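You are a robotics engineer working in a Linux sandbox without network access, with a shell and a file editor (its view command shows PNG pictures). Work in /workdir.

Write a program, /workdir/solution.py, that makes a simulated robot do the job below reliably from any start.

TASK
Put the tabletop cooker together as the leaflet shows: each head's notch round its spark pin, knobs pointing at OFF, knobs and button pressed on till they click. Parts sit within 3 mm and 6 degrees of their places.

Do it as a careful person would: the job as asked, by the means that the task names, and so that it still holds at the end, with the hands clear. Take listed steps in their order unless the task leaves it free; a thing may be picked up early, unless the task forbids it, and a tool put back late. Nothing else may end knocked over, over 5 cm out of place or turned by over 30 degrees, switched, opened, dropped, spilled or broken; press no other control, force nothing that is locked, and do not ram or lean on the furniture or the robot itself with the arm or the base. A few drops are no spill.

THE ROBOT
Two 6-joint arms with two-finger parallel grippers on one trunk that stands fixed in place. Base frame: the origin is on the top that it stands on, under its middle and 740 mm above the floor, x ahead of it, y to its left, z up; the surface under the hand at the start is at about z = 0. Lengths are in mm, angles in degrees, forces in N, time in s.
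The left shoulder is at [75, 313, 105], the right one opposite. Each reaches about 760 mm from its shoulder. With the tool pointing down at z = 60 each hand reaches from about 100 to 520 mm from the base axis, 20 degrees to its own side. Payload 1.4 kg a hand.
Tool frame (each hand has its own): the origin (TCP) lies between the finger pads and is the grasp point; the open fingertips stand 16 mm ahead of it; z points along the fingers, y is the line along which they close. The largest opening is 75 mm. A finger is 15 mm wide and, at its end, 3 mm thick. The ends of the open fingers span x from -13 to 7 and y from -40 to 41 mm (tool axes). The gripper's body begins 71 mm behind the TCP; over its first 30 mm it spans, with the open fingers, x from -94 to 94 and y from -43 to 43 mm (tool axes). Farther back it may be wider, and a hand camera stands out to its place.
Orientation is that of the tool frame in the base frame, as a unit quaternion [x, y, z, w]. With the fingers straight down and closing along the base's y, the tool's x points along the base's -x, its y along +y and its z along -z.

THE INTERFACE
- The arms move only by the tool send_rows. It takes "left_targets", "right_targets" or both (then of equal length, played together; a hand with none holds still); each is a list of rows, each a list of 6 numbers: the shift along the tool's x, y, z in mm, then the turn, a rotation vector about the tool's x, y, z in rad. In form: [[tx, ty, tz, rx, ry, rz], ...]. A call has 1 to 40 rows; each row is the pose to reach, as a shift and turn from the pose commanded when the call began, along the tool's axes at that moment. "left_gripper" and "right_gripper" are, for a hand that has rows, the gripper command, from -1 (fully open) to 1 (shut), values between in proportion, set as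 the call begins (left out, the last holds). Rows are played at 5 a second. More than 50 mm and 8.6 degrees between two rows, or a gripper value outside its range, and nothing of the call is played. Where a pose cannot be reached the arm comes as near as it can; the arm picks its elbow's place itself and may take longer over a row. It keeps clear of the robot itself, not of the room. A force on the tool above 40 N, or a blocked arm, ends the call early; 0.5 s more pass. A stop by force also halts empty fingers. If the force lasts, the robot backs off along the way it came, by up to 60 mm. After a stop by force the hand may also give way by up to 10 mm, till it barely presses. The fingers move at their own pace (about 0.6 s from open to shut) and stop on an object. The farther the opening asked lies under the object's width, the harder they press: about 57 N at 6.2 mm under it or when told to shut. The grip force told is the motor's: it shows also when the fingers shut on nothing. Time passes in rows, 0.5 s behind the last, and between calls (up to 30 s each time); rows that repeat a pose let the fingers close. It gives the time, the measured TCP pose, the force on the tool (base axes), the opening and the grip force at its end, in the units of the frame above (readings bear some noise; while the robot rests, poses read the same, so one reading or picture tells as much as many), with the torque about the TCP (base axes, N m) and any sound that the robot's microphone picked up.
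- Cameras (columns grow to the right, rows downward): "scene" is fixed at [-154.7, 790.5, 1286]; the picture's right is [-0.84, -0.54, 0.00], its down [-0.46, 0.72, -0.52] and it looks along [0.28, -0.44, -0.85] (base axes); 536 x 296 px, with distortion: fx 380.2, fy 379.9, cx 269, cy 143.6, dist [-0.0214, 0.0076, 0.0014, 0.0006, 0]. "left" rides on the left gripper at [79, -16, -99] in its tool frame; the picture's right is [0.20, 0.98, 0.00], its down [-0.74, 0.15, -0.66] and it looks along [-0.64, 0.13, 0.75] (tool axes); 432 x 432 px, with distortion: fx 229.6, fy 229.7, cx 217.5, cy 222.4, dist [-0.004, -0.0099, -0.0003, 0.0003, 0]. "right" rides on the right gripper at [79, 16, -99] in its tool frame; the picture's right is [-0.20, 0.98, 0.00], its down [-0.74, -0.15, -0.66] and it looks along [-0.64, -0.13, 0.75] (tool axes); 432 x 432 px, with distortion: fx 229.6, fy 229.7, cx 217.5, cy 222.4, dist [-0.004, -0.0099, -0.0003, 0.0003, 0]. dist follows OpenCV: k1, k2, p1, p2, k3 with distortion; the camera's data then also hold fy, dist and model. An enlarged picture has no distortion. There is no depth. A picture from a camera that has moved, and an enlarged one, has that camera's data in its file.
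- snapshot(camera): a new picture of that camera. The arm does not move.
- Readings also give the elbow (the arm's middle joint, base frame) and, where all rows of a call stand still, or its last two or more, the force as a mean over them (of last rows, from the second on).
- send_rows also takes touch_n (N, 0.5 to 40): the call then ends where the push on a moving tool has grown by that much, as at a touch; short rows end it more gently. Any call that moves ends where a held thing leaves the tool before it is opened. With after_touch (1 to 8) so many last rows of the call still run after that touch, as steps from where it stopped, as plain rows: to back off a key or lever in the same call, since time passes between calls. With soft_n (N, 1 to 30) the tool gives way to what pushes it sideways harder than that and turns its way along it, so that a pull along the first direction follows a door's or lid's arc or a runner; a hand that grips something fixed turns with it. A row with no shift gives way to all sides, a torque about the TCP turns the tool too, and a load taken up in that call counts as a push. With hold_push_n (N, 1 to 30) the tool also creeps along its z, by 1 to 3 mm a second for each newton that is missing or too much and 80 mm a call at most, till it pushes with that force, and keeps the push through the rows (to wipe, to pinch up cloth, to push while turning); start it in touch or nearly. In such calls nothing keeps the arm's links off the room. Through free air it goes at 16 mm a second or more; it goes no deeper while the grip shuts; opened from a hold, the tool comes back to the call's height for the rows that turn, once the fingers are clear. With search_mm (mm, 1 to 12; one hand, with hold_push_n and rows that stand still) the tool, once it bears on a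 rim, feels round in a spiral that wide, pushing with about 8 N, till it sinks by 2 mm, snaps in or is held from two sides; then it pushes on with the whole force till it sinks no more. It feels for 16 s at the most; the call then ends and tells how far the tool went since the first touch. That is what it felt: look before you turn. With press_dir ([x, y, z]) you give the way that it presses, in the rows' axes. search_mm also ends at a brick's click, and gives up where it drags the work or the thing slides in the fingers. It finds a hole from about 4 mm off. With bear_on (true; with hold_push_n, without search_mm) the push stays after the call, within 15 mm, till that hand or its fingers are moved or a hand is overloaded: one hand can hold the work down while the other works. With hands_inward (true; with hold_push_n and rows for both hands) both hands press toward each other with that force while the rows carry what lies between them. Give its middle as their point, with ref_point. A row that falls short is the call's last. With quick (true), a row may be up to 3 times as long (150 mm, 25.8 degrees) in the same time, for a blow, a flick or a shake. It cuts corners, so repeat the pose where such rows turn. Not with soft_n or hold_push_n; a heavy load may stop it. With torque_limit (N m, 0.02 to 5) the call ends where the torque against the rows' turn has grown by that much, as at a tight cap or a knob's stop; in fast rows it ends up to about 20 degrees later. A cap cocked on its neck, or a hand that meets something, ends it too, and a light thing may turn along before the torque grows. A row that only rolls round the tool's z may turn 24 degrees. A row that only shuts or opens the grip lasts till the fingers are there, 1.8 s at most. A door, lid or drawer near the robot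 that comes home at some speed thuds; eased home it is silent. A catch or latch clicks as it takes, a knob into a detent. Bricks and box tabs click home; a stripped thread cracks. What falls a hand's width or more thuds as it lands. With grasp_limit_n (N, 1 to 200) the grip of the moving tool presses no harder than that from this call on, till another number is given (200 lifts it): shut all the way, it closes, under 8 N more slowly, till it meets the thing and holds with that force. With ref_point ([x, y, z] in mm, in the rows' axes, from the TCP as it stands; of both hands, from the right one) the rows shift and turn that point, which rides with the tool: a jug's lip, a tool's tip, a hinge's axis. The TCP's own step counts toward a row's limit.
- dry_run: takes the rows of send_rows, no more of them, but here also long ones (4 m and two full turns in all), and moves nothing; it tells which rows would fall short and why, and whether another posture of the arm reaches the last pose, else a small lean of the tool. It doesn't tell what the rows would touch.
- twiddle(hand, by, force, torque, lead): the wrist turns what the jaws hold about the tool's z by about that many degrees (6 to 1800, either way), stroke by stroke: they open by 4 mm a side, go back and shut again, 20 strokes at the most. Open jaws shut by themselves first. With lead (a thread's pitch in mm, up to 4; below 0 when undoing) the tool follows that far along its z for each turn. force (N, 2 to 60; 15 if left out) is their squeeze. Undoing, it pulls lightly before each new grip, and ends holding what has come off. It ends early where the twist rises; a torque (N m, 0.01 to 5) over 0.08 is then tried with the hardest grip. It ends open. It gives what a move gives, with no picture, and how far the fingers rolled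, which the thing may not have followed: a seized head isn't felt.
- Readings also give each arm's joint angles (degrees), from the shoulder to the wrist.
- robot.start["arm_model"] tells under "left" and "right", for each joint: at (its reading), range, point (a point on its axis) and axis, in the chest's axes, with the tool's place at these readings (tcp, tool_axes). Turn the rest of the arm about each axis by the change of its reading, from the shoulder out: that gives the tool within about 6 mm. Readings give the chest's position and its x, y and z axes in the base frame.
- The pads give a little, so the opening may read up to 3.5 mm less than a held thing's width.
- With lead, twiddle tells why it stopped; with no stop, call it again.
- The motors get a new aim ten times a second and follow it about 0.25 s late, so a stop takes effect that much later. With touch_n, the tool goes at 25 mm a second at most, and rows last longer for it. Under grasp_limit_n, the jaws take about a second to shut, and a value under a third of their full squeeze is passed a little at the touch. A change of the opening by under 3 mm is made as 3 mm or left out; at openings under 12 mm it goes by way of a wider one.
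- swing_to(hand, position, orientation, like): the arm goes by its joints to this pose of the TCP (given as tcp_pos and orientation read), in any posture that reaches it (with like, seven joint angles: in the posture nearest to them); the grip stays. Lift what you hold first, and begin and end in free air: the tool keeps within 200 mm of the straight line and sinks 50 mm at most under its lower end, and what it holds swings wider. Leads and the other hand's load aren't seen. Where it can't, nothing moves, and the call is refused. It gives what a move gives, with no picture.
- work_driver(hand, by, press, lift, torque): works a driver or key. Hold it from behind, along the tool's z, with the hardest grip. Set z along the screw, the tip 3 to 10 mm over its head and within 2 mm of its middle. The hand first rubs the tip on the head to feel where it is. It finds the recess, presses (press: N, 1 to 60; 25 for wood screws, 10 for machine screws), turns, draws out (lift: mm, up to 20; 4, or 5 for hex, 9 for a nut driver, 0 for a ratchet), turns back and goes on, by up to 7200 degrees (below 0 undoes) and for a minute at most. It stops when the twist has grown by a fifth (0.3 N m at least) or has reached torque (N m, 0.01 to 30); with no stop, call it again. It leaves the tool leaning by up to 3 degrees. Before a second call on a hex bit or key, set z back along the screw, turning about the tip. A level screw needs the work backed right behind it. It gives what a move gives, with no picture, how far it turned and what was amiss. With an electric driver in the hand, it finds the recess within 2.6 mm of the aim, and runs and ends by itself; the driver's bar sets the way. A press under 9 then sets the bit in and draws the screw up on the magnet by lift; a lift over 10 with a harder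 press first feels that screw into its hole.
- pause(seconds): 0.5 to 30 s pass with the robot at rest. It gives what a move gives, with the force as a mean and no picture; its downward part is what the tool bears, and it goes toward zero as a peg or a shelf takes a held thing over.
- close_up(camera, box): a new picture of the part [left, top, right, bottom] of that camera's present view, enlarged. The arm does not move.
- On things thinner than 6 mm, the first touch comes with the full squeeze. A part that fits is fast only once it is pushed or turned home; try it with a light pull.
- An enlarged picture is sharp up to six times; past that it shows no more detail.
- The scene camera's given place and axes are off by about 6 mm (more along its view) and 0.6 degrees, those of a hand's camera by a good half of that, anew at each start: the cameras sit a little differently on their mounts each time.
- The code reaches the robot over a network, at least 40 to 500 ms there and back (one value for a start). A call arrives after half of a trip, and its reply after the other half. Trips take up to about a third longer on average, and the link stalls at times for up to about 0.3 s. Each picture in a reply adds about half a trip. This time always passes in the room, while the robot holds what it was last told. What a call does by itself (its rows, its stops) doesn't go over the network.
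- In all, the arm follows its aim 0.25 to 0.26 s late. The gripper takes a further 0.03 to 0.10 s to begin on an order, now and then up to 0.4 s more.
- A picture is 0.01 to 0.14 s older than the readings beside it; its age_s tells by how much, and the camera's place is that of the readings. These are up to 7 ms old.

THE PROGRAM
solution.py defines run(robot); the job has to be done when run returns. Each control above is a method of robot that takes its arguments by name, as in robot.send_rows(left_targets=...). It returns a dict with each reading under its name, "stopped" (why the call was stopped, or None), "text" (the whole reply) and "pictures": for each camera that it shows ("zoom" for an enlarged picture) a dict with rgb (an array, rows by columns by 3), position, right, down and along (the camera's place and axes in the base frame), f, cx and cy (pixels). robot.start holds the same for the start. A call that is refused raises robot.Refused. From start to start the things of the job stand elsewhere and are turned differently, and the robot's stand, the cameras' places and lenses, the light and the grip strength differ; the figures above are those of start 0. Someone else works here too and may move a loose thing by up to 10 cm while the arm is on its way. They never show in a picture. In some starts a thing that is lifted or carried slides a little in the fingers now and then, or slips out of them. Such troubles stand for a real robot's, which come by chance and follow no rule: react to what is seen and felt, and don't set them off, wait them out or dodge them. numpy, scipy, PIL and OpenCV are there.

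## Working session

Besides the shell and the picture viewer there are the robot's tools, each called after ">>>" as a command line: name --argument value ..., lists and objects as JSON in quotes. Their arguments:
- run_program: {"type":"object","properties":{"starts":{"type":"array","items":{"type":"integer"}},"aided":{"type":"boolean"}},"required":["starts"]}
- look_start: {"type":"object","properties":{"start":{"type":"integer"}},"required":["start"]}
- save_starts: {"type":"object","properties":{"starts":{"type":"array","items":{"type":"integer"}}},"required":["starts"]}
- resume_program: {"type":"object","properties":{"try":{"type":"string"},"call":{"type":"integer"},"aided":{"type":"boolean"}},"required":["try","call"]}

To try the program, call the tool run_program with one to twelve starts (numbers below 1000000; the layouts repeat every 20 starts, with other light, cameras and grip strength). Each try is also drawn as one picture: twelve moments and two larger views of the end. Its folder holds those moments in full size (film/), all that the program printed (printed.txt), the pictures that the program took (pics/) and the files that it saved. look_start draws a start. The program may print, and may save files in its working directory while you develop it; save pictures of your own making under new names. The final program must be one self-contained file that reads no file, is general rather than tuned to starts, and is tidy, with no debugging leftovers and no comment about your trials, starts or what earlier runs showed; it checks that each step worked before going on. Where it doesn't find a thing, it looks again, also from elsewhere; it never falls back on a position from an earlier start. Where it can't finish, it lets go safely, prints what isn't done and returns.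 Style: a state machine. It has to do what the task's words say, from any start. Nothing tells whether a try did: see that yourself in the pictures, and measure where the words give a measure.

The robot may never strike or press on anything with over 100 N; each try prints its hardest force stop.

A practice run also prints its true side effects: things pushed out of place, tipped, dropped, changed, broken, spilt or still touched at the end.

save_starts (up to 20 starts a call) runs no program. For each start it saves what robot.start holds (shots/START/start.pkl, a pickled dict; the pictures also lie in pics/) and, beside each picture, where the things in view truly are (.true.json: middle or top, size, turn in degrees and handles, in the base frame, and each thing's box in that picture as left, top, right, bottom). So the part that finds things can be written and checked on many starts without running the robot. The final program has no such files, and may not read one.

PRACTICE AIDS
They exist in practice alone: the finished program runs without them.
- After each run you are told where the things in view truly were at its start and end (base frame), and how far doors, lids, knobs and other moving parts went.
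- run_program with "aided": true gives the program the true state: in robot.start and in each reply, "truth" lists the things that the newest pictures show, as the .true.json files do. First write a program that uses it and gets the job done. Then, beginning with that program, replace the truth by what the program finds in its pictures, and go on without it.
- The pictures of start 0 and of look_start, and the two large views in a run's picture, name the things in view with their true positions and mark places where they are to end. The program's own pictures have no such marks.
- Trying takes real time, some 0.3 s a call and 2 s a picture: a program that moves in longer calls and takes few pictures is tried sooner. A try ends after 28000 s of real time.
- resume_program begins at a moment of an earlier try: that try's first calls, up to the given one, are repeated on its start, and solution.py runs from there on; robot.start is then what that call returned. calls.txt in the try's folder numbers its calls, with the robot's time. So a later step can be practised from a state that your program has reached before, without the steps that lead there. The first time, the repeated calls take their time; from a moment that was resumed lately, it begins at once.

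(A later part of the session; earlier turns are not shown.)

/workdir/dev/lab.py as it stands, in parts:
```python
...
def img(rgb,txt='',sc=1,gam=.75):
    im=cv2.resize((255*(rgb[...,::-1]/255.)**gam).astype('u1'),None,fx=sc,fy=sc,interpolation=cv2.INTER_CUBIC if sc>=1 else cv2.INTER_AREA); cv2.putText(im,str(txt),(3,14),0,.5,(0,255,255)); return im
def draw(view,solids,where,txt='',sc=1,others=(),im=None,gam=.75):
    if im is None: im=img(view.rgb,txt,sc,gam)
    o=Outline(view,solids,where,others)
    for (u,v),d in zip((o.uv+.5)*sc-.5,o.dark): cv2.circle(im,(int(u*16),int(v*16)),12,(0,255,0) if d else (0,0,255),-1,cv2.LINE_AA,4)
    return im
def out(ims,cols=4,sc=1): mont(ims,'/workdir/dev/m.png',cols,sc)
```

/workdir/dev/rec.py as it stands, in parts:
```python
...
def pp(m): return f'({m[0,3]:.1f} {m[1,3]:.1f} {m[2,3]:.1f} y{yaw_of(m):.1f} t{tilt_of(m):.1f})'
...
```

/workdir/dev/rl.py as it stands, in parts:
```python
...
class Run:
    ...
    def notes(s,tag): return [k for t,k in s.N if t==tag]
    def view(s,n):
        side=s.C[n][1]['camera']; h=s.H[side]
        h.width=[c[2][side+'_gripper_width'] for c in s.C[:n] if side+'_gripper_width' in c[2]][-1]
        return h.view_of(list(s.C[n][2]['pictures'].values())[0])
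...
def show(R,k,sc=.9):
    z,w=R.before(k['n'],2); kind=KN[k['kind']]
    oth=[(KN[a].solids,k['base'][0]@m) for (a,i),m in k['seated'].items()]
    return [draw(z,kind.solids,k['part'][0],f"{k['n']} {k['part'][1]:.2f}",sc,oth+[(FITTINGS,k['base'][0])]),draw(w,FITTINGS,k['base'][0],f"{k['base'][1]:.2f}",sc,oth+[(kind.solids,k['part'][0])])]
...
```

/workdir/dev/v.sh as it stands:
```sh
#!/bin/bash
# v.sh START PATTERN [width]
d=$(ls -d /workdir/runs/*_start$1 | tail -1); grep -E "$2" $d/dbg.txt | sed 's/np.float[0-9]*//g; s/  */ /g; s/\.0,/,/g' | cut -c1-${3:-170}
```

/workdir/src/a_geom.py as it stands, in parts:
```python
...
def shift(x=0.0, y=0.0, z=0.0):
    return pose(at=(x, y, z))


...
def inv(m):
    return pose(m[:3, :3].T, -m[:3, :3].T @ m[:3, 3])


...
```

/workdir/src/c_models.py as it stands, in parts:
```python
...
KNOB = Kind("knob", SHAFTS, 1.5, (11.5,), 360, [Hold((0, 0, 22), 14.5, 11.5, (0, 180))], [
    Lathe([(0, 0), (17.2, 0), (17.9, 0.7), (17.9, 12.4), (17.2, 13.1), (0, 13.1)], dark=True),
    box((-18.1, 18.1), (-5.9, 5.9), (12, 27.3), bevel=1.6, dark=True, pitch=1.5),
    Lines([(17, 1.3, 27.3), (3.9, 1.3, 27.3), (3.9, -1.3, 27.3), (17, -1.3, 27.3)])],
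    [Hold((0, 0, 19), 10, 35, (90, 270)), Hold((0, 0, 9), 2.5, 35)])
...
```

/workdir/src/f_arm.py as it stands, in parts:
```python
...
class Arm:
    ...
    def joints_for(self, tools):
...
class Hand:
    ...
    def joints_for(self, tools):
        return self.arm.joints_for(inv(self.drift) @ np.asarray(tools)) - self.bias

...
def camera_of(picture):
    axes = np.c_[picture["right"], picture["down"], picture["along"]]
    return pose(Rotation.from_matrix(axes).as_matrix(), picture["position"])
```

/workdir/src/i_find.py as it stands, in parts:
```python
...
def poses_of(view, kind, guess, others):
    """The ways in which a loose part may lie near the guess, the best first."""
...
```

>>> run_program --starts '[21,22,23,27,29,30,32,33,34,37,51,79]'

```text
start 21: the program ran to its end; ended at 626 s after 534 calls; force stops 0; side effects: none; picture: runs/017_start21/film.png
truly, at the start (base frame, mm): tabletop cooker middle [344.0, 76.0, 41.0], turned -92.0 degrees; drip ring middle [311.0, 485.0, 16.0], turned 101.0 degrees; burner head middle [413.0, 312.0, 20.0], turned -115.0 degrees; flame ring middle [313.0, 329.0, 17.0], turned 77.0 degrees; burner lid middle [208.0, 295.0, 14.0], turned 27.0 degrees; pan support middle [483.0, 528.0, 28.0], turned 93.0 degrees; drip ring middle [283.0, -338.0, 16.0], turned -27.0 degrees; burner head middle [413.0, -152.0, 20.0], turned -65.0 degrees; flame ring middle [324.0, -153.0, 17.0], turned 57.0 degrees; burner lid middle [216.0, -163.0, 16.0], turned 124.0 degrees; pan support middle [466.0, -363.0, 28.0], turned 159.0 degrees; cooker knob middle [484.0, 332.0, 24.0], turned -100.0 degrees; cooker knob middle [493.0, -152.0, 24.0], turned -90.0 degrees; spark button middle [304.0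, 387.0, 19.0], turned 24.0 degrees; drying board middle [373.0, -235.0, 5.0], turned -90.0 degrees; drying board middle [373.0, 395.0, 5.0], turned -90.0 degrees
truly, at the end (base frame, mm): tabletop cooker middle [344.0, 76.0, 41.0], turned -92.0 degrees; drip ring middle [375.0, 152.0, 62.0], turned 41.0 degrees; burner head middle [375.0, 153.0, 70.0], turned -92.0 degrees; flame ring middle [375.0, 152.0, 81.0], turned 59.0 degrees; burner lid middle [375.0, 153.0, 88.0], turned -36.0 degrees; pan support middle [375.0, 152.0, 79.0], turned 88.0 degrees; drip ring middle [368.0, -4.0, 62.0], turned 12.0 degrees; burner head middle [369.0, -4.0, 70.0], turned -92.0 degrees; flame ring middle [369.0, -4.0, 81.0], turned 85.0 degrees; burner lid middle [369.0, -4.0, 88.0], turned 136.0 degrees; pan support middle [369.0, -3.0, 79.0], turned 178.0 degrees; cooker knob middle [257.0, 157.0, 72.0], turned -93.0 degrees; cooker knob middle [251.0, 1.0, 72.0], turned -92.0 degrees; spark button middle [254.0, 79.0, 67.0], turned -38.0 degrees; drying board middle [373.0, 395.0, 5.0], turned -90.0 degrees; drying board middle [373.0, -235.0, 5.0], turned -90.0 degrees
The cooker is put together.

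start 22: the program ran to its end; ended at 670 s after 557 calls; force stops 0; side effects: none; picture: runs/017_start22/film.png
truly, at the start (base frame, mm): tabletop cooker middle [381.0, 87.0, 41.0], turned -88.0 degrees; drip ring middle [234.0, 459.0, 16.0], turned -90.0 degrees; burner head middle [413.0, 312.0, 20.0], turned -115.0 degrees; flame ring middle [333.0, 312.0, 17.0], turned -90.0 degrees; burner lid middle [253.0, 312.0, 16.0], turned -90.0 degrees; pan support middle [438.0, 442.0, 33.0], turned -173.0 degrees; drip ring middle [204.0, -339.0, 16.0], turned 53.0 degrees; burner head middle [380.0, -163.0, 20.0], turned -69.0 degrees; flame ring middle [358.0, -279.0, 17.0], turned -4.0 degrees; pan support middle [457.0, -323.0, 28.0], turned -92.0 degrees; cooker knob middle [557.0, 393.0, 14.0], turned -86.0 degrees; cooker knob middle [459.0, -169.0, 24.0], turned -94.0 degrees; spark button middle [325.0, 471.0, 19.0], turned -38.0 degrees; drying board middle [334.0, -243.0, 5.0], turned -94.0 degrees; drying board middle [373.0, 395.0, 5.0], turned -90.0 degrees; cooker leaflet middle [643.0, 32.0, 133.0], turned -90.0 degrees
truly, at the end (base frame, mm): tabletop cooker middle [381.0, 87.0, 41.0], turned -88.0 degrees; drip ring middle [407.0, 167.0, 62.0], turned -145.0 degrees; burner head middle [406.0, 166.0, 70.0], turned -88.0 degrees; flame ring middle [406.0, 166.0, 81.0], turned -117.0 degrees; burner lid middle [406.0, 166.0, 88.0], turned -118.0 degrees; pan support middle [406.0, 166.0, 79.0], turned -178.0 degrees; drip ring middle [413.0, 10.0, 62.0], turned 145.0 degrees; burner head middle [413.0, 10.0, 70.0], turned -88.0 degrees; flame ring middle [414.0, 10.0, 81.0], turned 30.0 degrees; burner lid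 middle [414.0, 10.0, 88.0], turned -62.0 degrees; pan support middle [413.0, 11.0, 79.0], turned -88.0 degrees; cooker knob middle [288.0, 161.0, 72.0], turned -88.0 degrees; cooker knob middle [294.0, 6.0, 72.0], turned -88.0 degrees; spark button middle [291.0, 84.0, 67.0], turned -110.0 degrees; drying board middle [373.0, 395.0, 5.0], turned -90.0 degrees; drying board middle [334.0, -243.0, 5.0], turned -94.0 degrees
The cooker is put together.

start 23: the program ran to its end; ended at 870 s after 591 calls; force stops 0; side effects: none; picture: runs/017_start23/film.png
truly, at the start (base frame, mm): tabletop cooker middle [370.0, 75.0, 41.0], turned -93.0 degrees; drip ring middle [254.0, 482.0, 16.0], turned -72.0 degrees; burner head middle [400.0, 358.0, 20.0], turned 91.0 degrees; flame ring middle [331.0, 327.0, 17.0], turned -90.0 degrees; burner lid middle [206.0, 311.0, 14.0], turned -129.0 degrees; pan support middle [423.0, 481.0, 33.0], turned 162.0 degrees; drip ring middle [280.0, -329.0, 16.0], turned -139.0 degrees; burner head middle [413.0, -152.0, 20.0], turned -65.0 degrees; flame ring middle [333.0, -152.0, 17.0], turned -90.0 degrees; burner lid middle [258.0, -165.0, 16.0], turned 31.0 degrees; pan support middle [462.0, -367.0, 28.0], turned -85.0 degrees; cooker knob middle [491.0, 355.0, 24.0], turned 170.0 degrees; cooker knob middle [496.0, -187.0, 24.0], turned -90.0 degrees; spark button middle [267.0, 383.0, 19.0], turned -116.0 degrees; drying board middle [373.0, -235.0, 5.0], turned -90.0 degrees; drying board middle [371.0, 410.0, 5.0], turned -90.0 degrees
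truly, at the end (base frame, mm): tabletop cooker middle [370.0, 75.0, 41.0], turned -93.0 degrees; drip ring middle [403.0, 151.0, 62.0], turned -142.0 degrees; burner head middle [403.0, 151.0, 70.0], turned -94.0 degrees; flame ring middle [403.0, 151.0, 81.0], turned -123.0 degrees; burner lid middle [403.0, 151.0, 88.0], turned -168.0 degrees; pan support middle [402.0, 151.0, 79.0], turned 177.0 degrees; drip ring middle [393.0, -5.0, 62.0], turned -86.0 degrees; burner head middle [394.0, -5.0, 70.0], turned -93.0 degrees; flame ring middle [394.0, -5.0, 81.0], turned -78.0 degrees; burner lid middle [394.0, -5.0, 88.0], turned 43.0 degrees; pan support middle [394.0, -5.0, 79.0], turned -93.0 degrees; cooker knob middle [285.0, 158.0, 72.0], turned -93.0 degrees; cooker knob middle [276.0, 3.0, 72.0], turned -93.0 degrees; spark button middle [280.0, 81.0, 67.0], turned 172.0 degrees; drying board middle [371.0, 410.0, 5.0], turned -90.0 degrees; drying board middle [373.0, -235.0, 5.0], turned -90.0 degrees
GRASP: the spark button is no longer where it was
The cooker is put together.

start 27: the program ran to its end; ended at 757 s after 580 calls; force stops 0; side effects: none; picture: runs/017_start27/film.png
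truly, at the start (base frame, mm): tabletop cooker middle [373.0, 87.0, 41.0], turned -91.0 degrees; drip ring middle [211.0, 503.0, 14.0], turned -21.0 degrees; burner head middle [408.0, 320.0, 20.0], turned -116.0 degrees; flame ring middle [328.0, 321.0, 17.0], turned -91.0 degrees; burner lid middle [214.0, 358.0, 16.0], turned -100.0 degrees; pan support middle [432.0, 516.0, 28.0], turned -63.0 degrees; drip ring middle [259.0, -368.0, 14.0], turned 50.0 degrees; burner head middle [413.0, -152.0, 20.0], turned -65.0 degrees; flame ring middle [333.0, -152.0, 17.0], turned -90.0 degrees; burner lid middle [208.0, -186.0, 14.0], turned -66.0 degrees; pan support middle [480.0, -343.0, 28.0], turned 160.0 degrees; cooker knob middle [508.0, 352.0, 24.0], turned 99.0 degrees; cooker knob middle [493.0, -152.0, 24.0], turned -90.0 degrees; spark button middle [357.0, 384.0, 19.0], turned -91.0 degrees; drying board middle [373.0, -235.0, 5.0], turned -90.0 degrees; drying board middle [369.0, 404.0, 5.0], turned -91.0 degrees
truly, at the end (base frame, mm): tabletop cooker middle [373.0, 87.0, 41.0], turned -91.0 degrees; drip ring middle [402.0, 164.0, 62.0], turned -113.0 degrees; burner head middle [402.0, 164.0, 70.0], turned -91.0 degrees; flame ring middle [402.0, 164.0, 81.0], turned -106.0 degrees; burner lid middle [402.0, 165.0, 88.0], turned -101.0 degrees; pan support middle [402.0, 165.0, 79.0], turned -91.0 degrees; drip ring middle [399.0, 8.0, 62.0], turned 131.0 degrees; burner head middle [400.0, 8.0, 70.0], turned -91.0 degrees; flame ring middle [400.0, 8.0, 81.0], turned -75.0 degrees; burner lid middle [401.0, 8.0, 88.0], turned 36.0 degrees; pan support middle [400.0, 9.0, 79.0], turned -91.0 degrees; cooker knob middle [284.0, 166.0, 72.0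], turned -91.0 degrees; cooker knob middle [282.0, 10.0, 72.0], turned -90.0 degrees; spark button middle [283.0, 88.0, 67.0], turned -150.0 degrees; drying board middle [369.0, 404.0, 5.0], turned -91.0 degrees; drying board middle [373.0, -235.0, 5.0], turned -90.0 degrees
The cooker is put together.

start 29: the program ran to its end; ended at 1489 s after 1051 calls; force stops 0; side effects: none; picture: runs/017_start29/film.png
truly, at the start (base frame, mm): tabletop cooker middle [358.0, 130.0, 41.0], turned -90.0 degrees; drip ring middle [225.0, 554.0, 14.0], turned 35.0 degrees; burner head middle [413.0, 362.0, 20.0], turned -115.0 degrees; flame ring middle [278.0, 330.0, 17.0], turned -83.0 degrees; burner lid middle [253.0, 417.0, 16.0], turned -172.0 degrees; pan support middle [508.0, 532.0, 28.0], turned 19.0 degrees; drip ring middle [237.0, -263.0, 16.0], turned -50.0 degrees; burner head middle [365.0, -116.0, 20.0], turned 109.0 degrees; flame ring middle [354.0, -269.0, 17.0], turned -64.0 degrees; burner lid middle [269.0, -122.0, 16.0], turned -104.0 degrees; pan support middle [489.0, -223.0, 28.0], turned -94.0 degrees; cooker knob middle [524.0, 402.0, 24.0], turned -89.0 degrees; cooker knob middle [444.0, -93.0, 24.0], turned -88.0 degrees; spark button middle [360.0, 452.0, 19.0], turned -12.0 degrees; drying board middle [373.0, 445.0, 5.0], turned -90.0 degrees; drying board middle [327.0, -181.0, 5.0], turned -88.0 degrees
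truly, at the end (base frame, mm): tabletop cooker middle [358.0, 130.0, 41.0], turned -90.0 degrees; drip ring middle [386.0, 208.0, 62.0], turned -54.0 degrees; burner head middle [386.0, 208.0, 70.0], turned -90.0 degrees; burner lid middle [386.0, 208.0, 88.0], turned 143.0 degrees; pan support middle [386.0, 208.0, 79.0], turned 0.0 degrees; drip ring middle [386.0, 52.0, 62.0], turned 14.0 degrees; burner head middle [386.0, 52.0, 70.0], turned -90.0 degrees; burner lid middle [386.0, 51.0, 88.0], turned -104.0 degrees; pan support middle [386.0, 52.0, 79.0], turned 0.0 degrees; cooker knob middle [524.0, 402.0, 24.0], turned -89.0 degrees; cooker knob middle [268.0, 52.0, 72.0], turned -89.0 degrees; spark button middle [360.0, 452.0, 19.0], turned -12.0 degrees; drying board middle [373.0, 445.0, 5.0], turned -90.0 degrees; drying board middle [327.0, -181.0, 5.0], turned -88.0 degrees
CARRY: the right arm stopped: stopped in row 7 (right hand): the held thing left the tool; the commanded pose is now the measured one
PLAN: a knob is not in view
PLAN: a knob is not in view
PLAN: a knob is not in view
PLAN: a knob is not in view
PLAN: a knob is not in view
PLAN: a knob is not in view
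GRASP: the knob is no longer where it was
PLAN: a knob is not in view
GRASP: the knob is no longer where it was
PLAN: a knob is not in view
Not fitted: knob, spark button

start 30: the program ran to its end; ended at 828 s after 628 calls; force stops 0; side effects: none; picture: runs/017_start30/film.png
truly, at the start (base frame, mm): tabletop cooker middle [358.0, 80.0, 41.0], turned -90.0 degrees; burner head middle [443.0, 323.0, 20.0], turned 118.0 degrees; flame ring middle [330.0, 312.0, 17.0], turned -86.0 degrees; burner lid middle [229.0, 291.0, 16.0], turned 56.0 degrees; pan support middle [417.0, 530.0, 28.0], turned 65.0 degrees; drip ring middle [266.0, -363.0, 15.0], turned -21.0 degrees; burner head middle [409.0, -166.0, 20.0], turned -70.0 degrees; flame ring middle [329.0, -159.0, 17.0], turned -95.0 degrees; burner lid middle [227.0, -159.0, 16.0], turned -150.0 degrees; pan support middle [434.0, -326.0, 33.0], turned 7.0 degrees; cooker knob middle [537.0, 370.0, 20.0], turned 104.0 degrees; cooker knob middle [518.0, -200.0, 24.0], turned -36.0 degrees; spark button middle [329.0, 370.0, 19.0], turned 176.0 degrees; drying board middle [362.0, -245.0, 5.0], turned -95.0 degrees; drying board middle [364.0, 398.0, 5.0], turned -86.0 degrees; cooker leaflet middle [643.0, 80.0, 133.0], turned -90.0 degrees
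truly, at the end (base frame, mm): tabletop cooker middle [358.0, 80.0, 41.0], turned -90.0 degrees; drip ring middle [386.0, 158.0, 62.0], turned 143.0 degrees; burner head middle [386.0, 158.0, 70.0], turned -90.0 degrees; flame ring middle [387.0, 158.0, 81.0], turned -102.0 degrees; burner lid middle [387.0, 158.0, 88.0], turned -4.0 degrees; pan support middle [386.0, 158.0, 79.0], turned 0.0 degrees; drip ring middle [386.0, 2.0, 62.0], turned 67.0 degrees; burner head middle [386.0, 1.0, 70.0], turned -90.0 degrees; flame ring middle [386.0, 1.0, 81.0], turned -65.0 degrees; burner lid middle [387.0, 1.0, 88.0], turned -150.0 degrees; pan support middle [386.0, 2.0, 79.0], turned 0.0 degrees; cooker knob middle [268.0, 158.0, 72.0], turned -90.0 degrees; cooker knob middle [268.0, 2.0, 72.0], turned -90.0 degrees; spark button middle [268.0, 80.0, 67.0], turned 115.0 degrees; drying board middle [364.0, 398.0, 5.0], turned -86.0 degrees; drying board middle [362.0, -245.0, 5.0], turned -95.0 degrees
GRASP: the flame ring is no longer where it was
The cooker is put together.

start 32: the program ran to its end; ended at 1110 s after 858 calls; force stops 0; side effects: none; picture: runs/017_start32/film.png
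truly, at the start (base frame, mm): tabletop cooker middle [379.0, 225.0, 41.0], turned -91.0 degrees; drip ring middle [267.0, 576.0, 16.0], turned -64.0 degrees; burner head middle [413.0, 462.0, 20.0], turned -115.0 degrees; flame ring middle [324.0, 458.0, 17.0], turned 175.0 degrees; burner lid middle [253.0, 462.0, 16.0], turned -90.0 degrees; pan support middle [479.0, 615.0, 28.0], turned 56.0 degrees; drip ring middle [265.0, -173.0, 16.0], turned 43.0 degrees; burner head middle [413.0, -2.0, 20.0], turned -65.0 degrees; flame ring middle [301.0, -40.0, 17.0], turned -44.0 degrees; burner lid middle [228.0, -11.0, 16.0], turned -7.0 degrees; pan support middle [449.0, -214.0, 28.0], turned 65.0 degrees; cooker knob middle [578.0, 492.0, 14.0], turned 23.0 degrees; cooker knob middle [526.0, -38.0, 24.0], turned 47.0 degrees; spark button middle [361.0, 525.0, 19.0], turned -90.0 degrees; drying board middle [373.0, 545.0, 5.0], turned -90.0 degrees; drying board middle [373.0, -85.0, 5.0], turned -90.0 degrees
truly, at the end (base frame, mm): tabletop cooker middle [379.0, 225.0, 41.0], turned -91.0 degrees; drip ring middle [408.0, 304.0, 62.0], turned -107.0 degrees; burner head middle [408.0, 302.0, 70.0], turned -91.0 degrees; flame ring middle [407.0, 303.0, 81.0], turned 146.0 degrees; burner lid middle [407.0, 302.0, 88.0], turned -135.0 degrees; pan support middle [408.0, 303.0, 81.0], turned 0.0 degrees; drip ring middle [406.0, 147.0, 62.0], turned 102.0 degrees; burner head middle [399.0, 155.0, 78.0], turned -111.0 degrees; flame ring middle [416.0, 225.0, 69.0], turned 24.0 degrees; burner lid middle [416.0, 225.0, 62.0], turned 101.0 degrees; pan support middle [407.0, 146.0, 81.0], turned -91.0 degrees; cooker knob middle [290.0, 304.0, 72.0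], turned -91.0 degrees; cooker knob middle [288.0, 148.0, 72.0], turned -91.0 degrees; spark button middle [289.0, 226.0, 67.0], turned -151.0 degrees; drying board middle [373.0, 545.0, 5.0], turned -90.0 degrees; drying board middle [373.0, -85.0, 5.0], turned -90.0 degrees
GRASP: the drip ring is no longer where it was
ALIGN: the pan support and its seat are not both in view
RELEASE: the pan support is not where it was put down
SEAT: the pan support does not go down
SEAT: the pan support does not go down
The cooker is put together.

start 33: the program ran to its end; ended at 606 s after 537 calls; force stops 0; side effects: none; picture: runs/017_start33/film.png
truly, at the start (base frame, mm): tabletop cooker middle [313.0, 128.0, 41.0], turned -92.0 degrees; drip ring middle [180.0, 502.0, 16.0], turned -78.0 degrees; burner head middle [385.0, 350.0, 20.0], turned 26.0 degrees; flame ring middle [283.0, 362.0, 17.0], turned -90.0 degrees; burner lid middle [172.0, 348.0, 16.0], turned -66.0 degrees; pan support middle [381.0, 589.0, 28.0], turned 82.0 degrees; drip ring middle [260.0, -236.0, 16.0], turned -24.0 degrees; burner head middle [355.0, -98.0, 20.0], turned -66.0 degrees; flame ring middle [275.0, -97.0, 17.0], turned -91.0 degrees; burner lid middle [195.0, -95.0, 16.0], turned -91.0 degrees; pan support middle [466.0, -259.0, 28.0], turned -71.0 degrees; cooker knob middle [492.0, 395.0, 20.0], turned -52.0 degrees; cooker knob middle [453.0, -119.0, 24.0], turned 3.0 degrees; spark button middle [311.0, 425.0, 19.0], turned -90.0 degrees; drying board middle [323.0, 445.0, 5.0], turned -90.0 degrees; drying board middle [313.0, -180.0, 5.0], turned -91.0 degrees
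truly, at the end (base frame, mm): tabletop cooker middle [313.0, 128.0, 41.0], turned -92.0 degrees; drip ring middle [344.0, 206.0, 62.0], turned -155.0 degrees; burner head middle [343.0, 205.0, 70.0], turned -92.0 degrees; flame ring middle [342.0, 205.0, 81.0], turned -121.0 degrees; burner lid middle [342.0, 205.0, 88.0], turned 159.0 degrees; pan support middle [343.0, 205.0, 79.0], turned -2.0 degrees; drip ring middle [338.0, 49.0, 62.0], turned -1.0 degrees; burner head middle [339.0, 49.0, 70.0], turned -92.0 degrees; flame ring middle [339.0, 50.0, 81.0], turned -77.0 degrees; burner lid middle [338.0, 50.0, 88.0], turned -61.0 degrees; pan support middle [339.0, 50.0, 79.0], turned -2.0 degrees; cooker knob middle [225.0, 208.0, 72.0], turned -92.0 degrees; cooker knob middle [221.0, 53.0, 72.0], turned -91.0 degrees; spark button middle [223.0, 131.0, 67.0], turned -166.0 degrees; drying board middle [323.0, 445.0, 5.0], turned -90.0 degrees; drying board middle [313.0, -180.0, 5.0], turned -91.0 degrees
The cooker is put together.

start 34: the program ran to its end; ended at 764 s after 660 calls; force stops 0; side effects: none; picture: runs/017_start34/film.png
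truly, at the start (base frame, mm): tabletop cooker middle [374.0, 78.0, 41.0], turned -90.0 degrees; drip ring middle [240.0, 526.0, 14.0], turned 102.0 degrees; burner head middle [413.0, 312.0, 20.0], turned -115.0 degrees; flame ring middle [306.0, 424.0, 17.0], turned -179.0 degrees; burner lid middle [219.0, 369.0, 16.0], turned -143.0 degrees; pan support middle [472.0, 440.0, 33.0], turned -91.0 degrees; drip ring middle [204.0, -326.0, 14.0], turned 41.0 degrees; burner head middle [371.0, -127.0, 20.0], turned 179.0 degrees; burner lid middle [340.0, -260.0, 16.0], turned -127.0 degrees; pan support middle [455.0, -314.0, 28.0], turned -176.0 degrees; cooker knob middle [590.0, 331.0, 14.0], turned -3.0 degrees; cooker knob middle [497.0, -193.0, 24.0], turned 164.0 degrees; spark button middle [339.0, 358.0, 19.0], turned -101.0 degrees; drying board middle [373.0, -235.0, 5.0], turned -90.0 degrees; drying board middle [373.0, 395.0, 5.0], turned -90.0 degrees; cooker leaflet middle [643.0, 80.0, 133.0], turned -90.0 degrees
truly, at the end (base frame, mm): tabletop cooker middle [374.0, 78.0, 41.0], turned -90.0 degrees; drip ring middle [403.0, 156.0, 62.0], turned 9.0 degrees; burner head middle [402.0, 155.0, 70.0], turned -90.0 degrees; flame ring middle [403.0, 155.0, 81.0], turned 136.0 degrees; burner lid middle [403.0, 155.0, 88.0], turned -144.0 degrees; pan support middle [402.0, 155.0, 79.0], turned -90.0 degrees; drip ring middle [402.0, 0.0, 62.0], turned 177.0 degrees; burner head middle [402.0, -1.0, 70.0], turned -90.0 degrees; flame ring middle [402.0, -1.0, 81.0], turned 75.0 degrees; burner lid middle [403.0, -1.0, 88.0], turned -88.0 degrees; pan support middle [401.0, -1.0, 79.0], turned 180.0 degrees; cooker knob middle [284.0, 156.0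, 72.0], turned -90.0 degrees; cooker knob middle [283.0, 0.0, 72.0], turned -90.0 degrees; spark button middle [284.0, 78.0, 67.0], turned -162.0 degrees; drying board middle [373.0, 395.0, 5.0], turned -90.0 degrees; drying board middle [373.0, -235.0, 5.0], turned -90.0 degrees
CARRY: the right arm stopped: stopped in row 6 (right hand): the held thing left the tool; the commanded pose is now the measured one
The cooker is put together.

start 37: the program ran to its end; ended at 742 s after 538 calls; force stops 0; side effects: none; picture: runs/017_start37/film.png
truly, at the start (base frame, mm): tabletop cooker middle [351.0, 85.0, 41.0], turned -87.0 degrees; drip ring middle [253.0, 488.0, 16.0], turned -67.0 degrees; burner head middle [424.0, 334.0, 20.0], turned 91.0 degrees; flame ring middle [329.0, 323.0, 17.0], turned -91.0 degrees; burner lid middle [249.0, 324.0, 16.0], turned -91.0 degrees; pan support middle [453.0, 478.0, 33.0], turned -10.0 degrees; drip ring middle [227.0, -315.0, 16.0], turned -12.0 degrees; burner head middle [401.0, -181.0, 20.0], turned -70.0 degrees; flame ring middle [362.0, -333.0, 17.0], turned 23.0 degrees; pan support middle [509.0, -349.0, 28.0], turned 29.0 degrees; cooker knob middle [489.0, 321.0, 24.0], turned -91.0 degrees; cooker knob middle [480.0, -188.0, 24.0], turned -95.0 degrees; spark button middle [250.0, 375.0, 19.0], turned 90.0 degrees; drying board middle [354.0, -261.0, 5.0], turned -95.0 degrees; drying board middle [370.0, 405.0, 5.0], turned -91.0 degrees; cooker leaflet middle [643.0, 80.0, 133.0], turned -90.0 degrees
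truly, at the end (base frame, mm): tabletop cooker middle [351.0, 85.0, 41.0], turned -87.0 degrees; drip ring middle [374.0, 165.0, 62.0], turned -138.0 degrees; burner head middle [375.0, 164.0, 70.0], turned -87.0 degrees; flame ring middle [376.0, 163.0, 81.0], turned -117.0 degrees; burner lid middle [375.0, 163.0, 88.0], turned -162.0 degrees; pan support middle [374.0, 165.0, 79.0], turned -87.0 degrees; drip ring middle [384.0, 9.0, 62.0], turned 24.0 degrees; burner head middle [384.0, 9.0, 70.0], turned -87.0 degrees; flame ring middle [385.0, 9.0, 81.0], turned 72.0 degrees; burner lid middle [385.0, 8.0, 88.0], turned -90.0 degrees; pan support middle [384.0, 9.0, 79.0], turned 93.0 degrees; cooker knob middle [257.0, 157.0, 72.0], turned -87.0 degrees; cooker knob middle [266.0, 2.0, 72.0], turned -87.0 degrees; spark button middle [261.0, 80.0, 67.0], turned 18.0 degrees; drying board middle [370.0, 405.0, 5.0], turned -91.0 degrees; drying board middle [354.0, -261.0, 5.0], turned -95.0 degrees
The cooker is put together.

start 51: the program ran to its end; ended at 727 s after 651 calls; force stops 0; side effects: none; picture: runs/017_start51/film.png
truly, at the start (base frame, mm): tabletop cooker middle [358.0, 80.0, 41.0], turned -90.0 degrees; drip ring middle [224.0, 523.0, 13.0], turned -129.0 degrees; burner head middle [413.0, 312.0, 20.0], turned -115.0 degrees; flame ring middle [322.0, 285.0, 17.0], turned -118.0 degrees; burner lid middle [229.0, 338.0, 16.0], turned 103.0 degrees; pan support middle [472.0, 440.0, 33.0], turned 86.0 degrees; drip ring middle [213.0, -337.0, 15.0], turned 163.0 degrees; burner head middle [382.0, -169.0, 20.0], turned 41.0 degrees; flame ring middle [209.0, -228.0, 17.0], turned -48.0 degrees; burner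 lid middle [334.0, -254.0, 16.0], turned 89.0 degrees; pan support middle [460.0, -305.0, 33.0], turned 163.0 degrees; cooker knob middle [511.0, 320.0, 24.0], turned -157.0 degrees; cooker knob middle [487.0, -170.0, 24.0], turned -94.0 degrees; spark button middle [367.0, 466.0, 19.0], turned -27.0 degrees; drying board middle [362.0, -245.0, 5.0], turned -94.0 degrees; drying board middle [373.0, 395.0, 5.0], turned -90.0 degrees
truly, at the end (base frame, mm): tabletop cooker middle [358.0, 80.0, 41.0], turned -90.0 degrees; drip ring middle [386.0, 157.0, 62.0], turned 143.0 degrees; burner head middle [387.0, 158.0, 70.0], turned -90.0 degrees; flame ring middle [387.0, 158.0, 81.0], turned 167.0 degrees; burner lid middle [387.0, 158.0, 88.0], turned 72.0 degrees; pan support middle [386.0, 158.0, 79.0], turned 90.0 degrees; drip ring middle [386.0, 1.0, 62.0], turned -94.0 degrees; burner head middle [386.0, 2.0, 70.0], turned -90.0 degrees; flame ring middle [386.0, 1.0, 81.0], turned -3.0 degrees; burner lid middle [386.0, 1.0, 88.0], turned 118.0 degrees; pan support middle [386.0, 2.0, 79.0], turned -180.0 degrees; cooker knob middle [268.0, 158.0, 72.0], turned -90.0 degrees; cooker knob middle [268.0, 2.0, 72.0], turned -90.0 degrees; spark button middle [268.0, 80.0, 67.0], turned -102.0 degrees; drying board middle [373.0, 395.0, 5.0], turned -90.0 degrees; drying board middle [362.0, -245.0, 5.0], turned -94.0 degrees
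CARRY: the left arm stopped: stopped in row 1 (left hand): the held thing left the tool; the commanded pose is now the measured one
CARRY: the left arm stopped: stopped in row 4 (left hand): the held thing left the tool; the commanded pose is now the measured one
The cooker is put together.

start 79: the program ran to its end; ended at 767 s after 598 calls; force stops 0; side effects: none; picture: runs/017_start79/film.png
truly, at the start (base frame, mm): tabletop cooker middle [358.0, -20.0, 41.0], turned -90.0 degrees; drip ring middle [241.0, 410.0, 15.0], turned -120.0 degrees; burner head middle [413.0, 212.0, 20.0], turned -115.0 degrees; flame ring middle [320.0, 183.0, 17.0], turned 1.0 degrees; burner lid middle [208.0, 207.0, 14.0], turned 57.0 degrees; pan support middle [463.0, 398.0, 28.0], turned -111.0 degrees; drip ring middle [216.0, -372.0, 16.0], turned -81.0 degrees; burner head middle [413.0, -252.0, 20.0], turned -65.0 degrees; flame ring middle [322.0, -348.0, 17.0], turned 107.0 degrees; burner lid middle [310.0, -226.0, 16.0], turned -162.0 degrees; pan support middle [460.0, -371.0, 33.0], turned -4.0 degrees; cooker knob middle [498.0, 236.0, 24.0], turned 137.0 degrees; cooker knob middle [493.0, -252.0, 24.0], turned -90.0 degrees; spark button middle [361.0, 275.0, 19.0], turned -90.0 degrees; drying board middle [373.0, 295.0, 5.0], turned -90.0 degrees; drying board middle [373.0, -335.0, 5.0], turned -90.0 degrees
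truly, at the end (base frame, mm): tabletop cooker middle [358.0, -20.0, 41.0], turned -90.0 degrees; drip ring middle [387.0, 58.0, 62.0], turned 150.0 degrees; burner head middle [386.0, 58.0, 70.0], turned -90.0 degrees; flame ring middle [386.0, 58.0, 81.0], turned 60.0 degrees; burner lid middle [386.0, 58.0, 88.0], turned -54.0 degrees; pan support middle [386.0, 58.0, 79.0], turned -180.0 degrees; drip ring middle [386.0, -97.0, 62.0], turned -53.0 degrees; burner head middle [386.0, -98.0, 70.0], turned -90.0 degrees; flame ring middle [387.0, -99.0, 81.0], turned 152.0 degrees; burner lid middle [387.0, -99.0, 88.0], turned -72.0 degrees; pan support middle [386.0, -98.0, 79.0], turned 0.0 degrees; cooker knob middle [268.0, 58.0, 72.0], turned -90.0 degrees; cooker knob middle [268.0, -98.0, 72.0], turned -89.0 degrees; spark button middle [268.0, -20.0, 67.0], turned -150.0 degrees; drying board middle [373.0, -335.0, 5.0], turned -90.0 degrees; drying board middle [373.0, 295.0, 5.0], turned -90.0 degrees
The cooker is put together.
```

```bash
cd /workdir; dev/v.sh 32 'plan|SETBACK|CHECK|examine pan|sight pan|lowered|pre |down ' 175 | awk '/plan pan support/{f=1} f' | grep -v '== ' | head -48
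```

```text
[396 470s] plan pan support 0 (451.2 -215.3 -0.7 y65.9 t4.0) right cost 14.41 8.08 hold (42, 0, 41) lean 0 cant 0 goal (110.0 -92.0 10.0 y180.0 t0.0) [[5, 44, 47, 85, -3, 30],
[400 478s] pre [-1.4 0.5 -0.6 0.1 0.1 0.2] 0.88 337
[411 495s] down 5 [ 0.5 1.2 -3.7 0.1 -0. 0.2] [ 0.2 0.4 -2.3]
[412 496s] down 10 [ 0.1 1.2 -8.3 0.1 -0.1 0.2] [-0.8 -0.6 -1.4]
[413 497s] down 15 [-0.1 1.2 -9.4 0.3 -0.1 0.2] [-0.2 -0.2 3. ]
[419 503s] examine pan support (110.0 -92.0 10.0 y180.0 t0.0) [((0.85), '(110.4 -91.7 -0.1 y179.9 t0.1)'), ((0.85), '(110.4 -91.7 -0.1 y179.9 t0.1)')]
[419 503s] plan pan support 0 (110.4 -91.7 -0.1 y179.9 t0.1) left cost 1.32 1.32 hold (42, 0, 41) lean 10 cant 0 goal (407.3 148.5 55.3 y-90.3 t0.0) [[-85, 40, 53, 75, 0, 6], 
[425 517s] pre [-4. -3.1 9.1 -1.9 0.7 -0.5] 0.87 340
[434 528s] sight pan support (23.5 -166.6 33.1 y-89.7 t15.3) 0.74 263 | cooker [-0.6 6.4 2.7 0.5 -0.1 0.4] 0.76 466
[437 531s] sight pan support (28.1 -165.9 37.8 y-87.9 t20.0) 0.43 266 | cooker [-1. 9.2 2.9 0.9 -0. 0.4] 0.76 414
[440 535s] sight pan support (95.9 -131.1 23.6 y-85.5 t16.5) 0.2 307 | cooker [-2.7 9.8 1.8 0.3 -0. -0.1] 0.75 267
[440 535s] SETBACK the pan support and its seat are not both in view
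[445 549s] down 5 [21.1 6.2 4. 0.6 -3. 2.3] [ 4.5 -3.9 10.2]
[452 562s] examine pan support (218.0 -92.0 10.0 y-168.0 t0.0) [((0.42), '(225.4 -81.1 0.9 y-165.5 t5.3)'), ((0.42), '(225.4 -81.1 0.9 y-165.5 t5.3)')]
[452 562s] SETBACK the pan support is not where it was put down
[491 609s] examine pan support (250.0 -76.0 9.0 y18.0 t0.0) [((0.86), '(248.7 -74.9 2.6 y14.8 t4.6)'), ((0.86), '(248.7 -74.9 2.6 y14.8 t4.6)')]
[493 614s] plan pan support 0 (248.7 -74.9 2.6 y14.8 t4.6) left cost 2.91 2.91 hold (42, 0, 41) lean 10 cant 0 goal (407.3 148.5 55.3 y-0.3 t0.0) [[-68, 44, 45, 77, -4, 9], [-
[498 627s] pre [-1.7 0. 9.9 -1.2 0.1 -0.6] 0.86 360
[506 636s] sight pan support (38.7 -74.9 15.9 y0.2 t1.7) 0.81 294 | cooker [-1.2 -1.7 1.6 -0.7 -0.1 0.1] 0.76 446
[509 639s] sight pan support (39.2 -75.8 9.3 y0.3 t0.6) 0.8 289 | cooker [-1.2 -2.7 1.7 -0.6 -0.1 -0.1] 0.73 378
[512 642s] sight pan support (39.3 -76.7 8.7 y0.2 t0.3) 0.8 288 | cooker [-1.2 -2.6 2. -0.5 -0.1 -0.1] 0.67 378
[515 645s] sight pan support (39.0 -77.3 9.8 y0.0 t0.2) 0.8 289 | cooker [-1.3 -2.4 1.8 -0.5 -0.1 -0.1] 0.68 398
[518 647s] sight pan support (38.5 -77.6 7.9 y-0.1 t0.2) 0.8 286 | cooker [-1.1 -2.6 2.1 -0.5 -0.1 -0.1] 0.68 350
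[521 650s] sight pan support (38.8 -78.2 11.1 y0.2 t0.3) 0.8 287 | cooker [-1.4 -2.3 1.9 -0.5 -0.1 -0.2] 0.68 419
[524 653s] sight pan support (41.5 -78.3 6.6 y-0.3 t0.3) 0.81 286 | cooker [-1.3 -2.4 2.7 -0.2 -0.1 -0.1] 0.62 316
[527 656s] sight pan support (40.3 -78.8 10.6 y0.0 t0.3) 0.81 291 | cooker [-1.4 -2.3 2.1 -0.4 -0.1 -0.1] 0.69 375
[528 658s] lowered [-0.1 1.1 5.8 0.1 -1.5 0. ] [ 5. -1.8 6.9] []
[529 663s] lowered [-0.2 1.9 5.1 0.2 -1.3 0.2] [ 3.6 -2.3 6.5] []
[530 667s] lowered [-0.4 2.5 5.1 0.4 -1.6 0.3] [ 2.8 -2.9 5.1] []
[533 669s] sight pan support (40.0 -79.0 10.3 y0.1 t0.2) 0.82 289 | cooker [-0.6 -1.2 2.4 -0.3 -0.1 -0. ] 0.65 366
[536 671s] sight pan support (40.1 -79.3 9.1 y-0.3 t0.4) 0.82 289 | cooker [-0.9 -2. 2.3 -0.3 -0.1 -0.1] 0.71 341
[539 674s] sight pan support (40.7 -79.3 9.9 y0.0 t0.4) 0.81 292 | cooker [-1. -1.9 2.5 -0.2 -0.1 -0.1] 0.67 349
[542 677s] sight pan support (40.5 -79.1 7.4 y0.1 t0.2) 0.82 287 | cooker [-1.4 -1.9 2.4 -0.2 -0.2 -0. ] 0.61 321
[545 680s] sight pan support (39.8 -79.0 9.3 y0.0 t0.2) 0.82 288 | cooker [-0.9 -1.1 2.7 -0.2 -0.1 0. ] 0.63 356
[546 682s] lowered [-1. 1.5 5.8 0.2 -1.3 0.2] [ 2.4 -2. 4.4] []
[547 687s] lowered [-1. 1.5 5.8 0.2 -1.3 0.2] [ 4.5 -2.9 6.4] []
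[548 692s] lowered [-0.4 2.2 5.6 0.2 -1.6 0.3] [ 2.5 -1.4 4.6] []
[551 693s] sight pan support (39.5 -77.3 11.3 y0.1 t0.9) 0.81 289 | cooker [-1.2 -1.4 1.7 -0.6 -0.1 0. ] 0.71 389
[554 696s] sight pan support (40.0 -77.7 11.0 y0.1 t0.3) 0.81 292 | cooker [-1. -1.7 1.6 -0.5 -0.1 -0.1] 0.71 372
[555 699s] lowered [-0.6 2. 5.6 0. -0.9 0.3] [ 5.7 -3.3 7.4] []
[556 703s] lowered [-0.7 1.6 5.3 0.2 -0.9 0.2] [ 4.5 -2.4 8.5] []
[557 708s] lowered [-0.3 2.3 5.5 0.3 -1.2 0.2] [ 1.9 -1.9 5.6] []
[557 708s] SETBACK the pan support does not go down
[562 717s] down 5 [-1.2 -1.6 5.9 -0.5 -0.6 -0.2] [ 0. -4.2 4.9]
[568 728s] examine pan support (228.0 -86.0 10.0 y10.3 t0.0) [((0.86), '(229.9 -88.3 2.9 y11.1 t4.6)'), ((0.86), '(229.9 -88.3 2.9 y11.1 t4.6)')]
[568 728s] plan pan support 0 (229.9 -88.3 2.9 y11.1 t4.6) left cost 4.5 4.5 hold (42, 0, 41) lean 25 cant 0 goal (407.3 148.5 55.3 y89.7 t0.0) [[-70, 29, 71, 51, -2, 11], [-2
[573 740s] pre [-3.6 -2. 9.6 -1.4 0. -0.6] 0.86 338
[582 750s] sight pan support (42.8 -68.6 35.2 y89.0 t5.3) 0.69 247 | cooker [-0.1 -3.1 -0. -0.4 -0. 0.3] 0.51 331
```

```bash
cd /workdir; dev/v.sh 29 'plan|SETBACK|CHECK|examine knob|pre |again' 150 | grep -E 'knob|pre' | awk '/examine knob/||/plan knob/{f=1} f' | grep -v '(0\.[123]' | grep -v 'pre .* 0\.[6-9][0-9]* [0-9]*$' | head -30
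```

```text
[84 132s] examine knob (522.0 404.0 9.0 y0.0 t0.0) [((0.84), '(537.1 406.3 21.2 y1.4 t2.4)'), ((0.84), '(537.1 406.3 21.2 y1.5 t2.4)')]
[100 160s] examine knob (442.0 -100.0 9.0 y0.0 t0.0) [((0.88), '(445.5 -93.5 7.9 y2.7 t0.3)'), ((0.88), '(445.5 -93.5 7.9 y2.7 t0.3)')]
[465 604s] SETBACK a knob is not in view
[512 666s] examine knob (338.0 160.0 56.0 y0.0 t0.0) []
[530 701s] SETBACK a knob is not in view
[574 762s] examine knob (372.0 214.0 56.0 y0.0 t0.0) []
[584 777s] examine knob (444.0 210.0 56.0 y0.0 t0.0) [((0.43), '(439.1 233.7 37.7 y128.4 t6.8)'), ((0.4), '(438.7 231.1 39.9 y124.7 t2.9)')]
[594 802s] SETBACK a knob is not in view
[638 863s] examine knob (440.0 104.0 56.0 y0.0 t0.0) []
[640 864s] examine knob (334.0 162.0 56.0 y0.0 t0.0) []
[656 896s] plan knob 0 (445.5 -93.5 7.9 y2.7 t0.3) right cost 3.56 3.56 hold (0, 0, 22) lean 10 cant 0 goal (270.9 52.0 57.5 y0.2 t0.0) [[28, 38, 58, 
[692 941s] CHECK knob 0 [-0.2 -0.4 -0.1 -0.3 0.3 0.9] 0.83
[692 941s] SETBACK a knob is not in view
[738 1003s] examine knob (272.0 52.0 56.0 y0.0 t0.0) [((1.0), '(267.7 53.0 57.9 y1.1 t1.8)'), ((1.0), '(269.1 53.1 57.8 y1.9 t3.5)')]
[761 1049s] SETBACK a knob is not in view
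[804 1109s] examine knob (272.0 52.0 56.0 y0.0 t0.0) [((0.94), '(272.0 50.4 58.3 y0.7 t1.0)'), ((0.94), '(272.0 50.3 58.2 y0.6 t1.0)')]
[824 1151s] SETBACK a knob is not in view
[865 1205s] examine knob (522.0 404.0 9.0 y0.0 t0.0) [((0.76), '(538.5 404.7 24.6 y9.9 t2.8)'), ((0.74), '(538.5 404.8 24.6 y11.4 t2.7)')]
[865 1205s] plan knob 1 (538.5 404.7 24.6 y9.9 t2.8) left cost 1.64 1.64 hold (0, 0, 22) lean 10 cant 0 goal (270.3 208.0 57.5 y0.2 t0.0) [[13, 46, 41
[871 1212s] pre [-10.4 -2.2 -5.6 0.6 -0.8 -0.2] 0.23 96
[871 1212s] SETBACK the knob is no longer where it was
[917 1277s] examine knob (272.0 52.0 56.0 y0.0 t0.0) []
[937 1317s] SETBACK a knob is not in view
[979 1375s] examine knob (520.0 402.0 9.0 y0.0 t0.0) [((0.84), '(537.1 404.5 22.6 y1.0 t2.6)'), ((0.84), '(537.1 404.5 22.6 y1.0 t2.6)')]
[979 1375s] plan knob 1 (537.1 404.5 22.6 y1.0 t2.6) left cost 1.67 1.67 hold (0, 0, 22) lean 10 cant 0 goal (270.3 208.0 57.5 y0.2 t0.0) [[13, 46, 41
[985 1382s] pre [-5.1 -2.8 -8.5 0.6 1.7 0.2] 0.29 106
[985 1382s] SETBACK the knob is no longer where it was
[1028 1443s] examine knob (270.0 54.0 56.0 y0.0 t0.0) [((0.92), '(268.4 54.1 58.3 y0.5 t0.8)'), ((0.91), '(268.4 54.1 58.1 y0.5 t0.8)')]
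[1049 1483s] SETBACK a knob is not in view
```

```bash
cd /workdir; dev/v.sh 29 'calib|mount|joints|\] cooker' 200; dev/v.sh 29 'examine' 100 | head -14; dev/v.sh 29 '\] pre |plan ' 100 | head -24 | awk '/plan/{printf "%s %s %s ", $4,$5,$6; for(i=7;i<=NF;i++) if($i=="left"||$i=="right") printf "%s",$i; next} {print}'; cat > dev/q4.py <<'E'
from rl import *
R=Run(29); v=R.view(84); h=R.H['left']; print(h.arm.joints_for(camera_of(v.picture)@inv(h.told_mount)))
f=max(poses_of(v,KNOB,shift(522,404,9),[]),key=lambda f:f.support); ims=[draw(v,KNOB.solids,f.pose,'',.8)]
k=[k for k in R.notes('pre') if k['n']==871][0]; v=R.view(871); ims.append(draw(v,KNOB.solids,k['guess'],'guess',.8)); print(h.arm.joints_for(camera_of(v.picture)@inv(h.told_mount)))
f=max(poses_of(v,KNOB,shift(527,404,9),[]),key=lambda f:f.support); print(pp(f.pose),f.support); ims.append(draw(v,KNOB.solids,f.pose,'',.8))
R=Run(32)
for n in (434,437): ims+=show(R,min(R.notes('sight'),key=lambda k:abs(k['n']-n)),.8)
ims.append(img(R.view(425).rgb,'425',.8))
out(ims,4)
E
cd dev; OMP_NUM_THREADS=1 timeout 200 python3 q4.py
```

```text
[4 6s] cooker (351.9 118.3 67.8 y0.9 t4.1) 0.73 1241
[6 10s] calib left (351.7 125.2 60.6 y1.2 t3.9) 0.73 896
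[9 14s] calib left (347.5 121.3 62.4 y0.9 t4.0) 0.69 798
[12 20s] calib left (355.1 124.4 62.0 y1.0 t3.5) 0.71 986
[15 24s] calib left (348.5 120.8 68.0 y0.9 t3.9) 0.69 949
[18 28s] calib left (349.0 126.2 61.0 y1.2 t3.3) 0.74 936
[20 28s] mount left [ 4.3 4.1 -1.4 0.2 0.5 0.1] 0.56 1509
[23 38s] calib right (350.6 139.6 58.3 y1.2 t1.4) 0.77 902
[26 42s] calib right (348.3 141.2 58.5 y1.0 t1.5) 0.74 1075
[29 48s] calib right (351.1 135.8 59.5 y1.2 t1.3) 0.73 730
[32 52s] calib right (349.8 142.7 62.1 y1.1 t1.6) 0.72 1024
[35 56s] calib right (351.2 140.8 59.2 y1.1 t1.4) 0.77 1093
[37 56s] mount right [-3.2 0.5 3.5 -0.3 -0.1 -0.3] 0.54 1517
[37 56s] joints [-0.3 -0.4 0.3 4.2 -0.9 0.8 -0.6 -0.2 -0.3 0.1 -0.1 0.2 1.2 -0.4 0.8 0.6 0.2 -2.6] (348.6 130.4 56.0 y0.2 t0.0) miss 3.24
[72 107s] examine drip ring (222.0 550.0 9.0 y0.0 t0.0) [((0.88), '(223.1 553.9 9.8 y-0.4 t6.7)'), (
[74 111s] examine burner head (416.0 364.0 9.0 y0.0 t0.0) [((0.86), '(412.9 362.4 10.2 y-25.1 t1.2)'
[76 115s] examine flame ring (278.0 332.0 9.0 y0.0 t0.0) [((0.82), '(278.3 330.2 8.0 y0.1 t1.0)'), (
[78 119s] examine lid (270.0 -126.0 9.0 y0.0 t0.0) [((0.91), '(270.4 -122.9 7.5 y0.2 t0.9)'), ((0.91
[82 126s] examine pan support (494.0 -224.0 9.0 y0.0 t0.0) [((0.87), '(489.2 -224.4 1.4 y-3.6 t5.2)'
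[84 132s] examine knob (522.0 404.0 9.0 y0.0 t0.0) [((0.84), '(537.1 406.3 21.2 y1.4 t2.4)'), ((0.84
[86 136s] examine spark button (360.0 454.0 9.0 y0.0 t0.0) [((0.89), '(356.7 451.9 7.4 y-0.3 t1.5)')
[88 139s] examine drip ring (236.0 -266.0 9.0 y0.0 t0.0) [((0.96), '(237.9 -266.0 6.5 y0.0 t0.7)'), 
[90 142s] examine burner head (368.0 -118.0 9.0 y0.0 t0.0) [((0.9), '(366.6 -117.0 8.2 y-160.2 t0.3)
[92 146s] examine flame ring (354.0 -270.0 9.0 y0.0 t0.0) [((0.89), '(355.3 -271.3 7.0 y-0.0 t0.6)')
[94 149s] examine lid (250.0 418.0 9.0 y0.0 t0.0) [((0.92), '(251.6 417.4 8.7 y0.1 t1.5)'), ((0.91),
[98 155s] examine pan support (512.0 538.0 9.0 y18.0 t0.0) [((0.84), '(505.5 534.3 5.1 y19.8 t5.2)')
[100 160s] examine knob (442.0 -100.0 9.0 y0.0 t0.0) [((0.88), '(445.5 -93.5 7.9 y2.7 t0.3)'), ((0.8
[279 379s] examine flame ring (362.0 -254.0 9.0 y0.0 t0.0) [((0.92), '(362.7 -252.4 6.9 y-0.1 t0.5)'
drip ring 0 right[104 168s] pre [ 1.1 0.7 0.4 -0.1 -0.1 0. ] 0.82 236
drip ring 1 left[134 203s] pre [ 0.4 -1.3 -0.7 -0.2 0.3 -0. ] 0.86 232
burner head 0 left[168 245s] pre [-0.2 -4. 9.9 -1.5 0.9 -0.4] 0.82 307
burner head 1 left[200 283s] pre [ 1.2 -0.2 -1.2 -0.3 -0.4 0.2] 0.8 305
flame ring 0 right[232 318s] pre [ 0.1 2.6 -1.3 0.1 0.2 -0. ] 0.85 228
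flame ring 0 right[290 399s] pre [ 0.4 1.3 -2.2 -0. 0.1 -0. ] 0.85 228
flame ring 1 left[322 437s] pre [-1.2 -0.2 -0.9 0.4 0.5 0. ] 0.79 233
lid 0 (270.4 left[346 465s] pre [ 1.9 -1.5 10.9 0. -0.3 0. ] 0.8 126
lid 1 (251.6 left[374 496s] pre [ 0.2 -0.4 -0.8 0.3 -0.1 -0. ] 0.86 119
pan support 0 right[401 526s] pre [-0.6 1.4 -0.1 -0.1 0. 0.2] 0.89 326
pan support 1 left[438 570s] pre [ 1.6 -2.3 0. -0.1 -0.3 -0.1] 0.87 298
knob 0 (445.5 right[661 906s] pre [-0.8 -0.6 -0.4 0. 0.5 -0. ] 0.89 115
[14.38 49.41 20.65 94.07  0.61  1.24]
[12.74 44.24 36.1  82.53  0.25  2.02]
(526.5 401.7 9.8 y1.2 t1.0) 0.83184606
```

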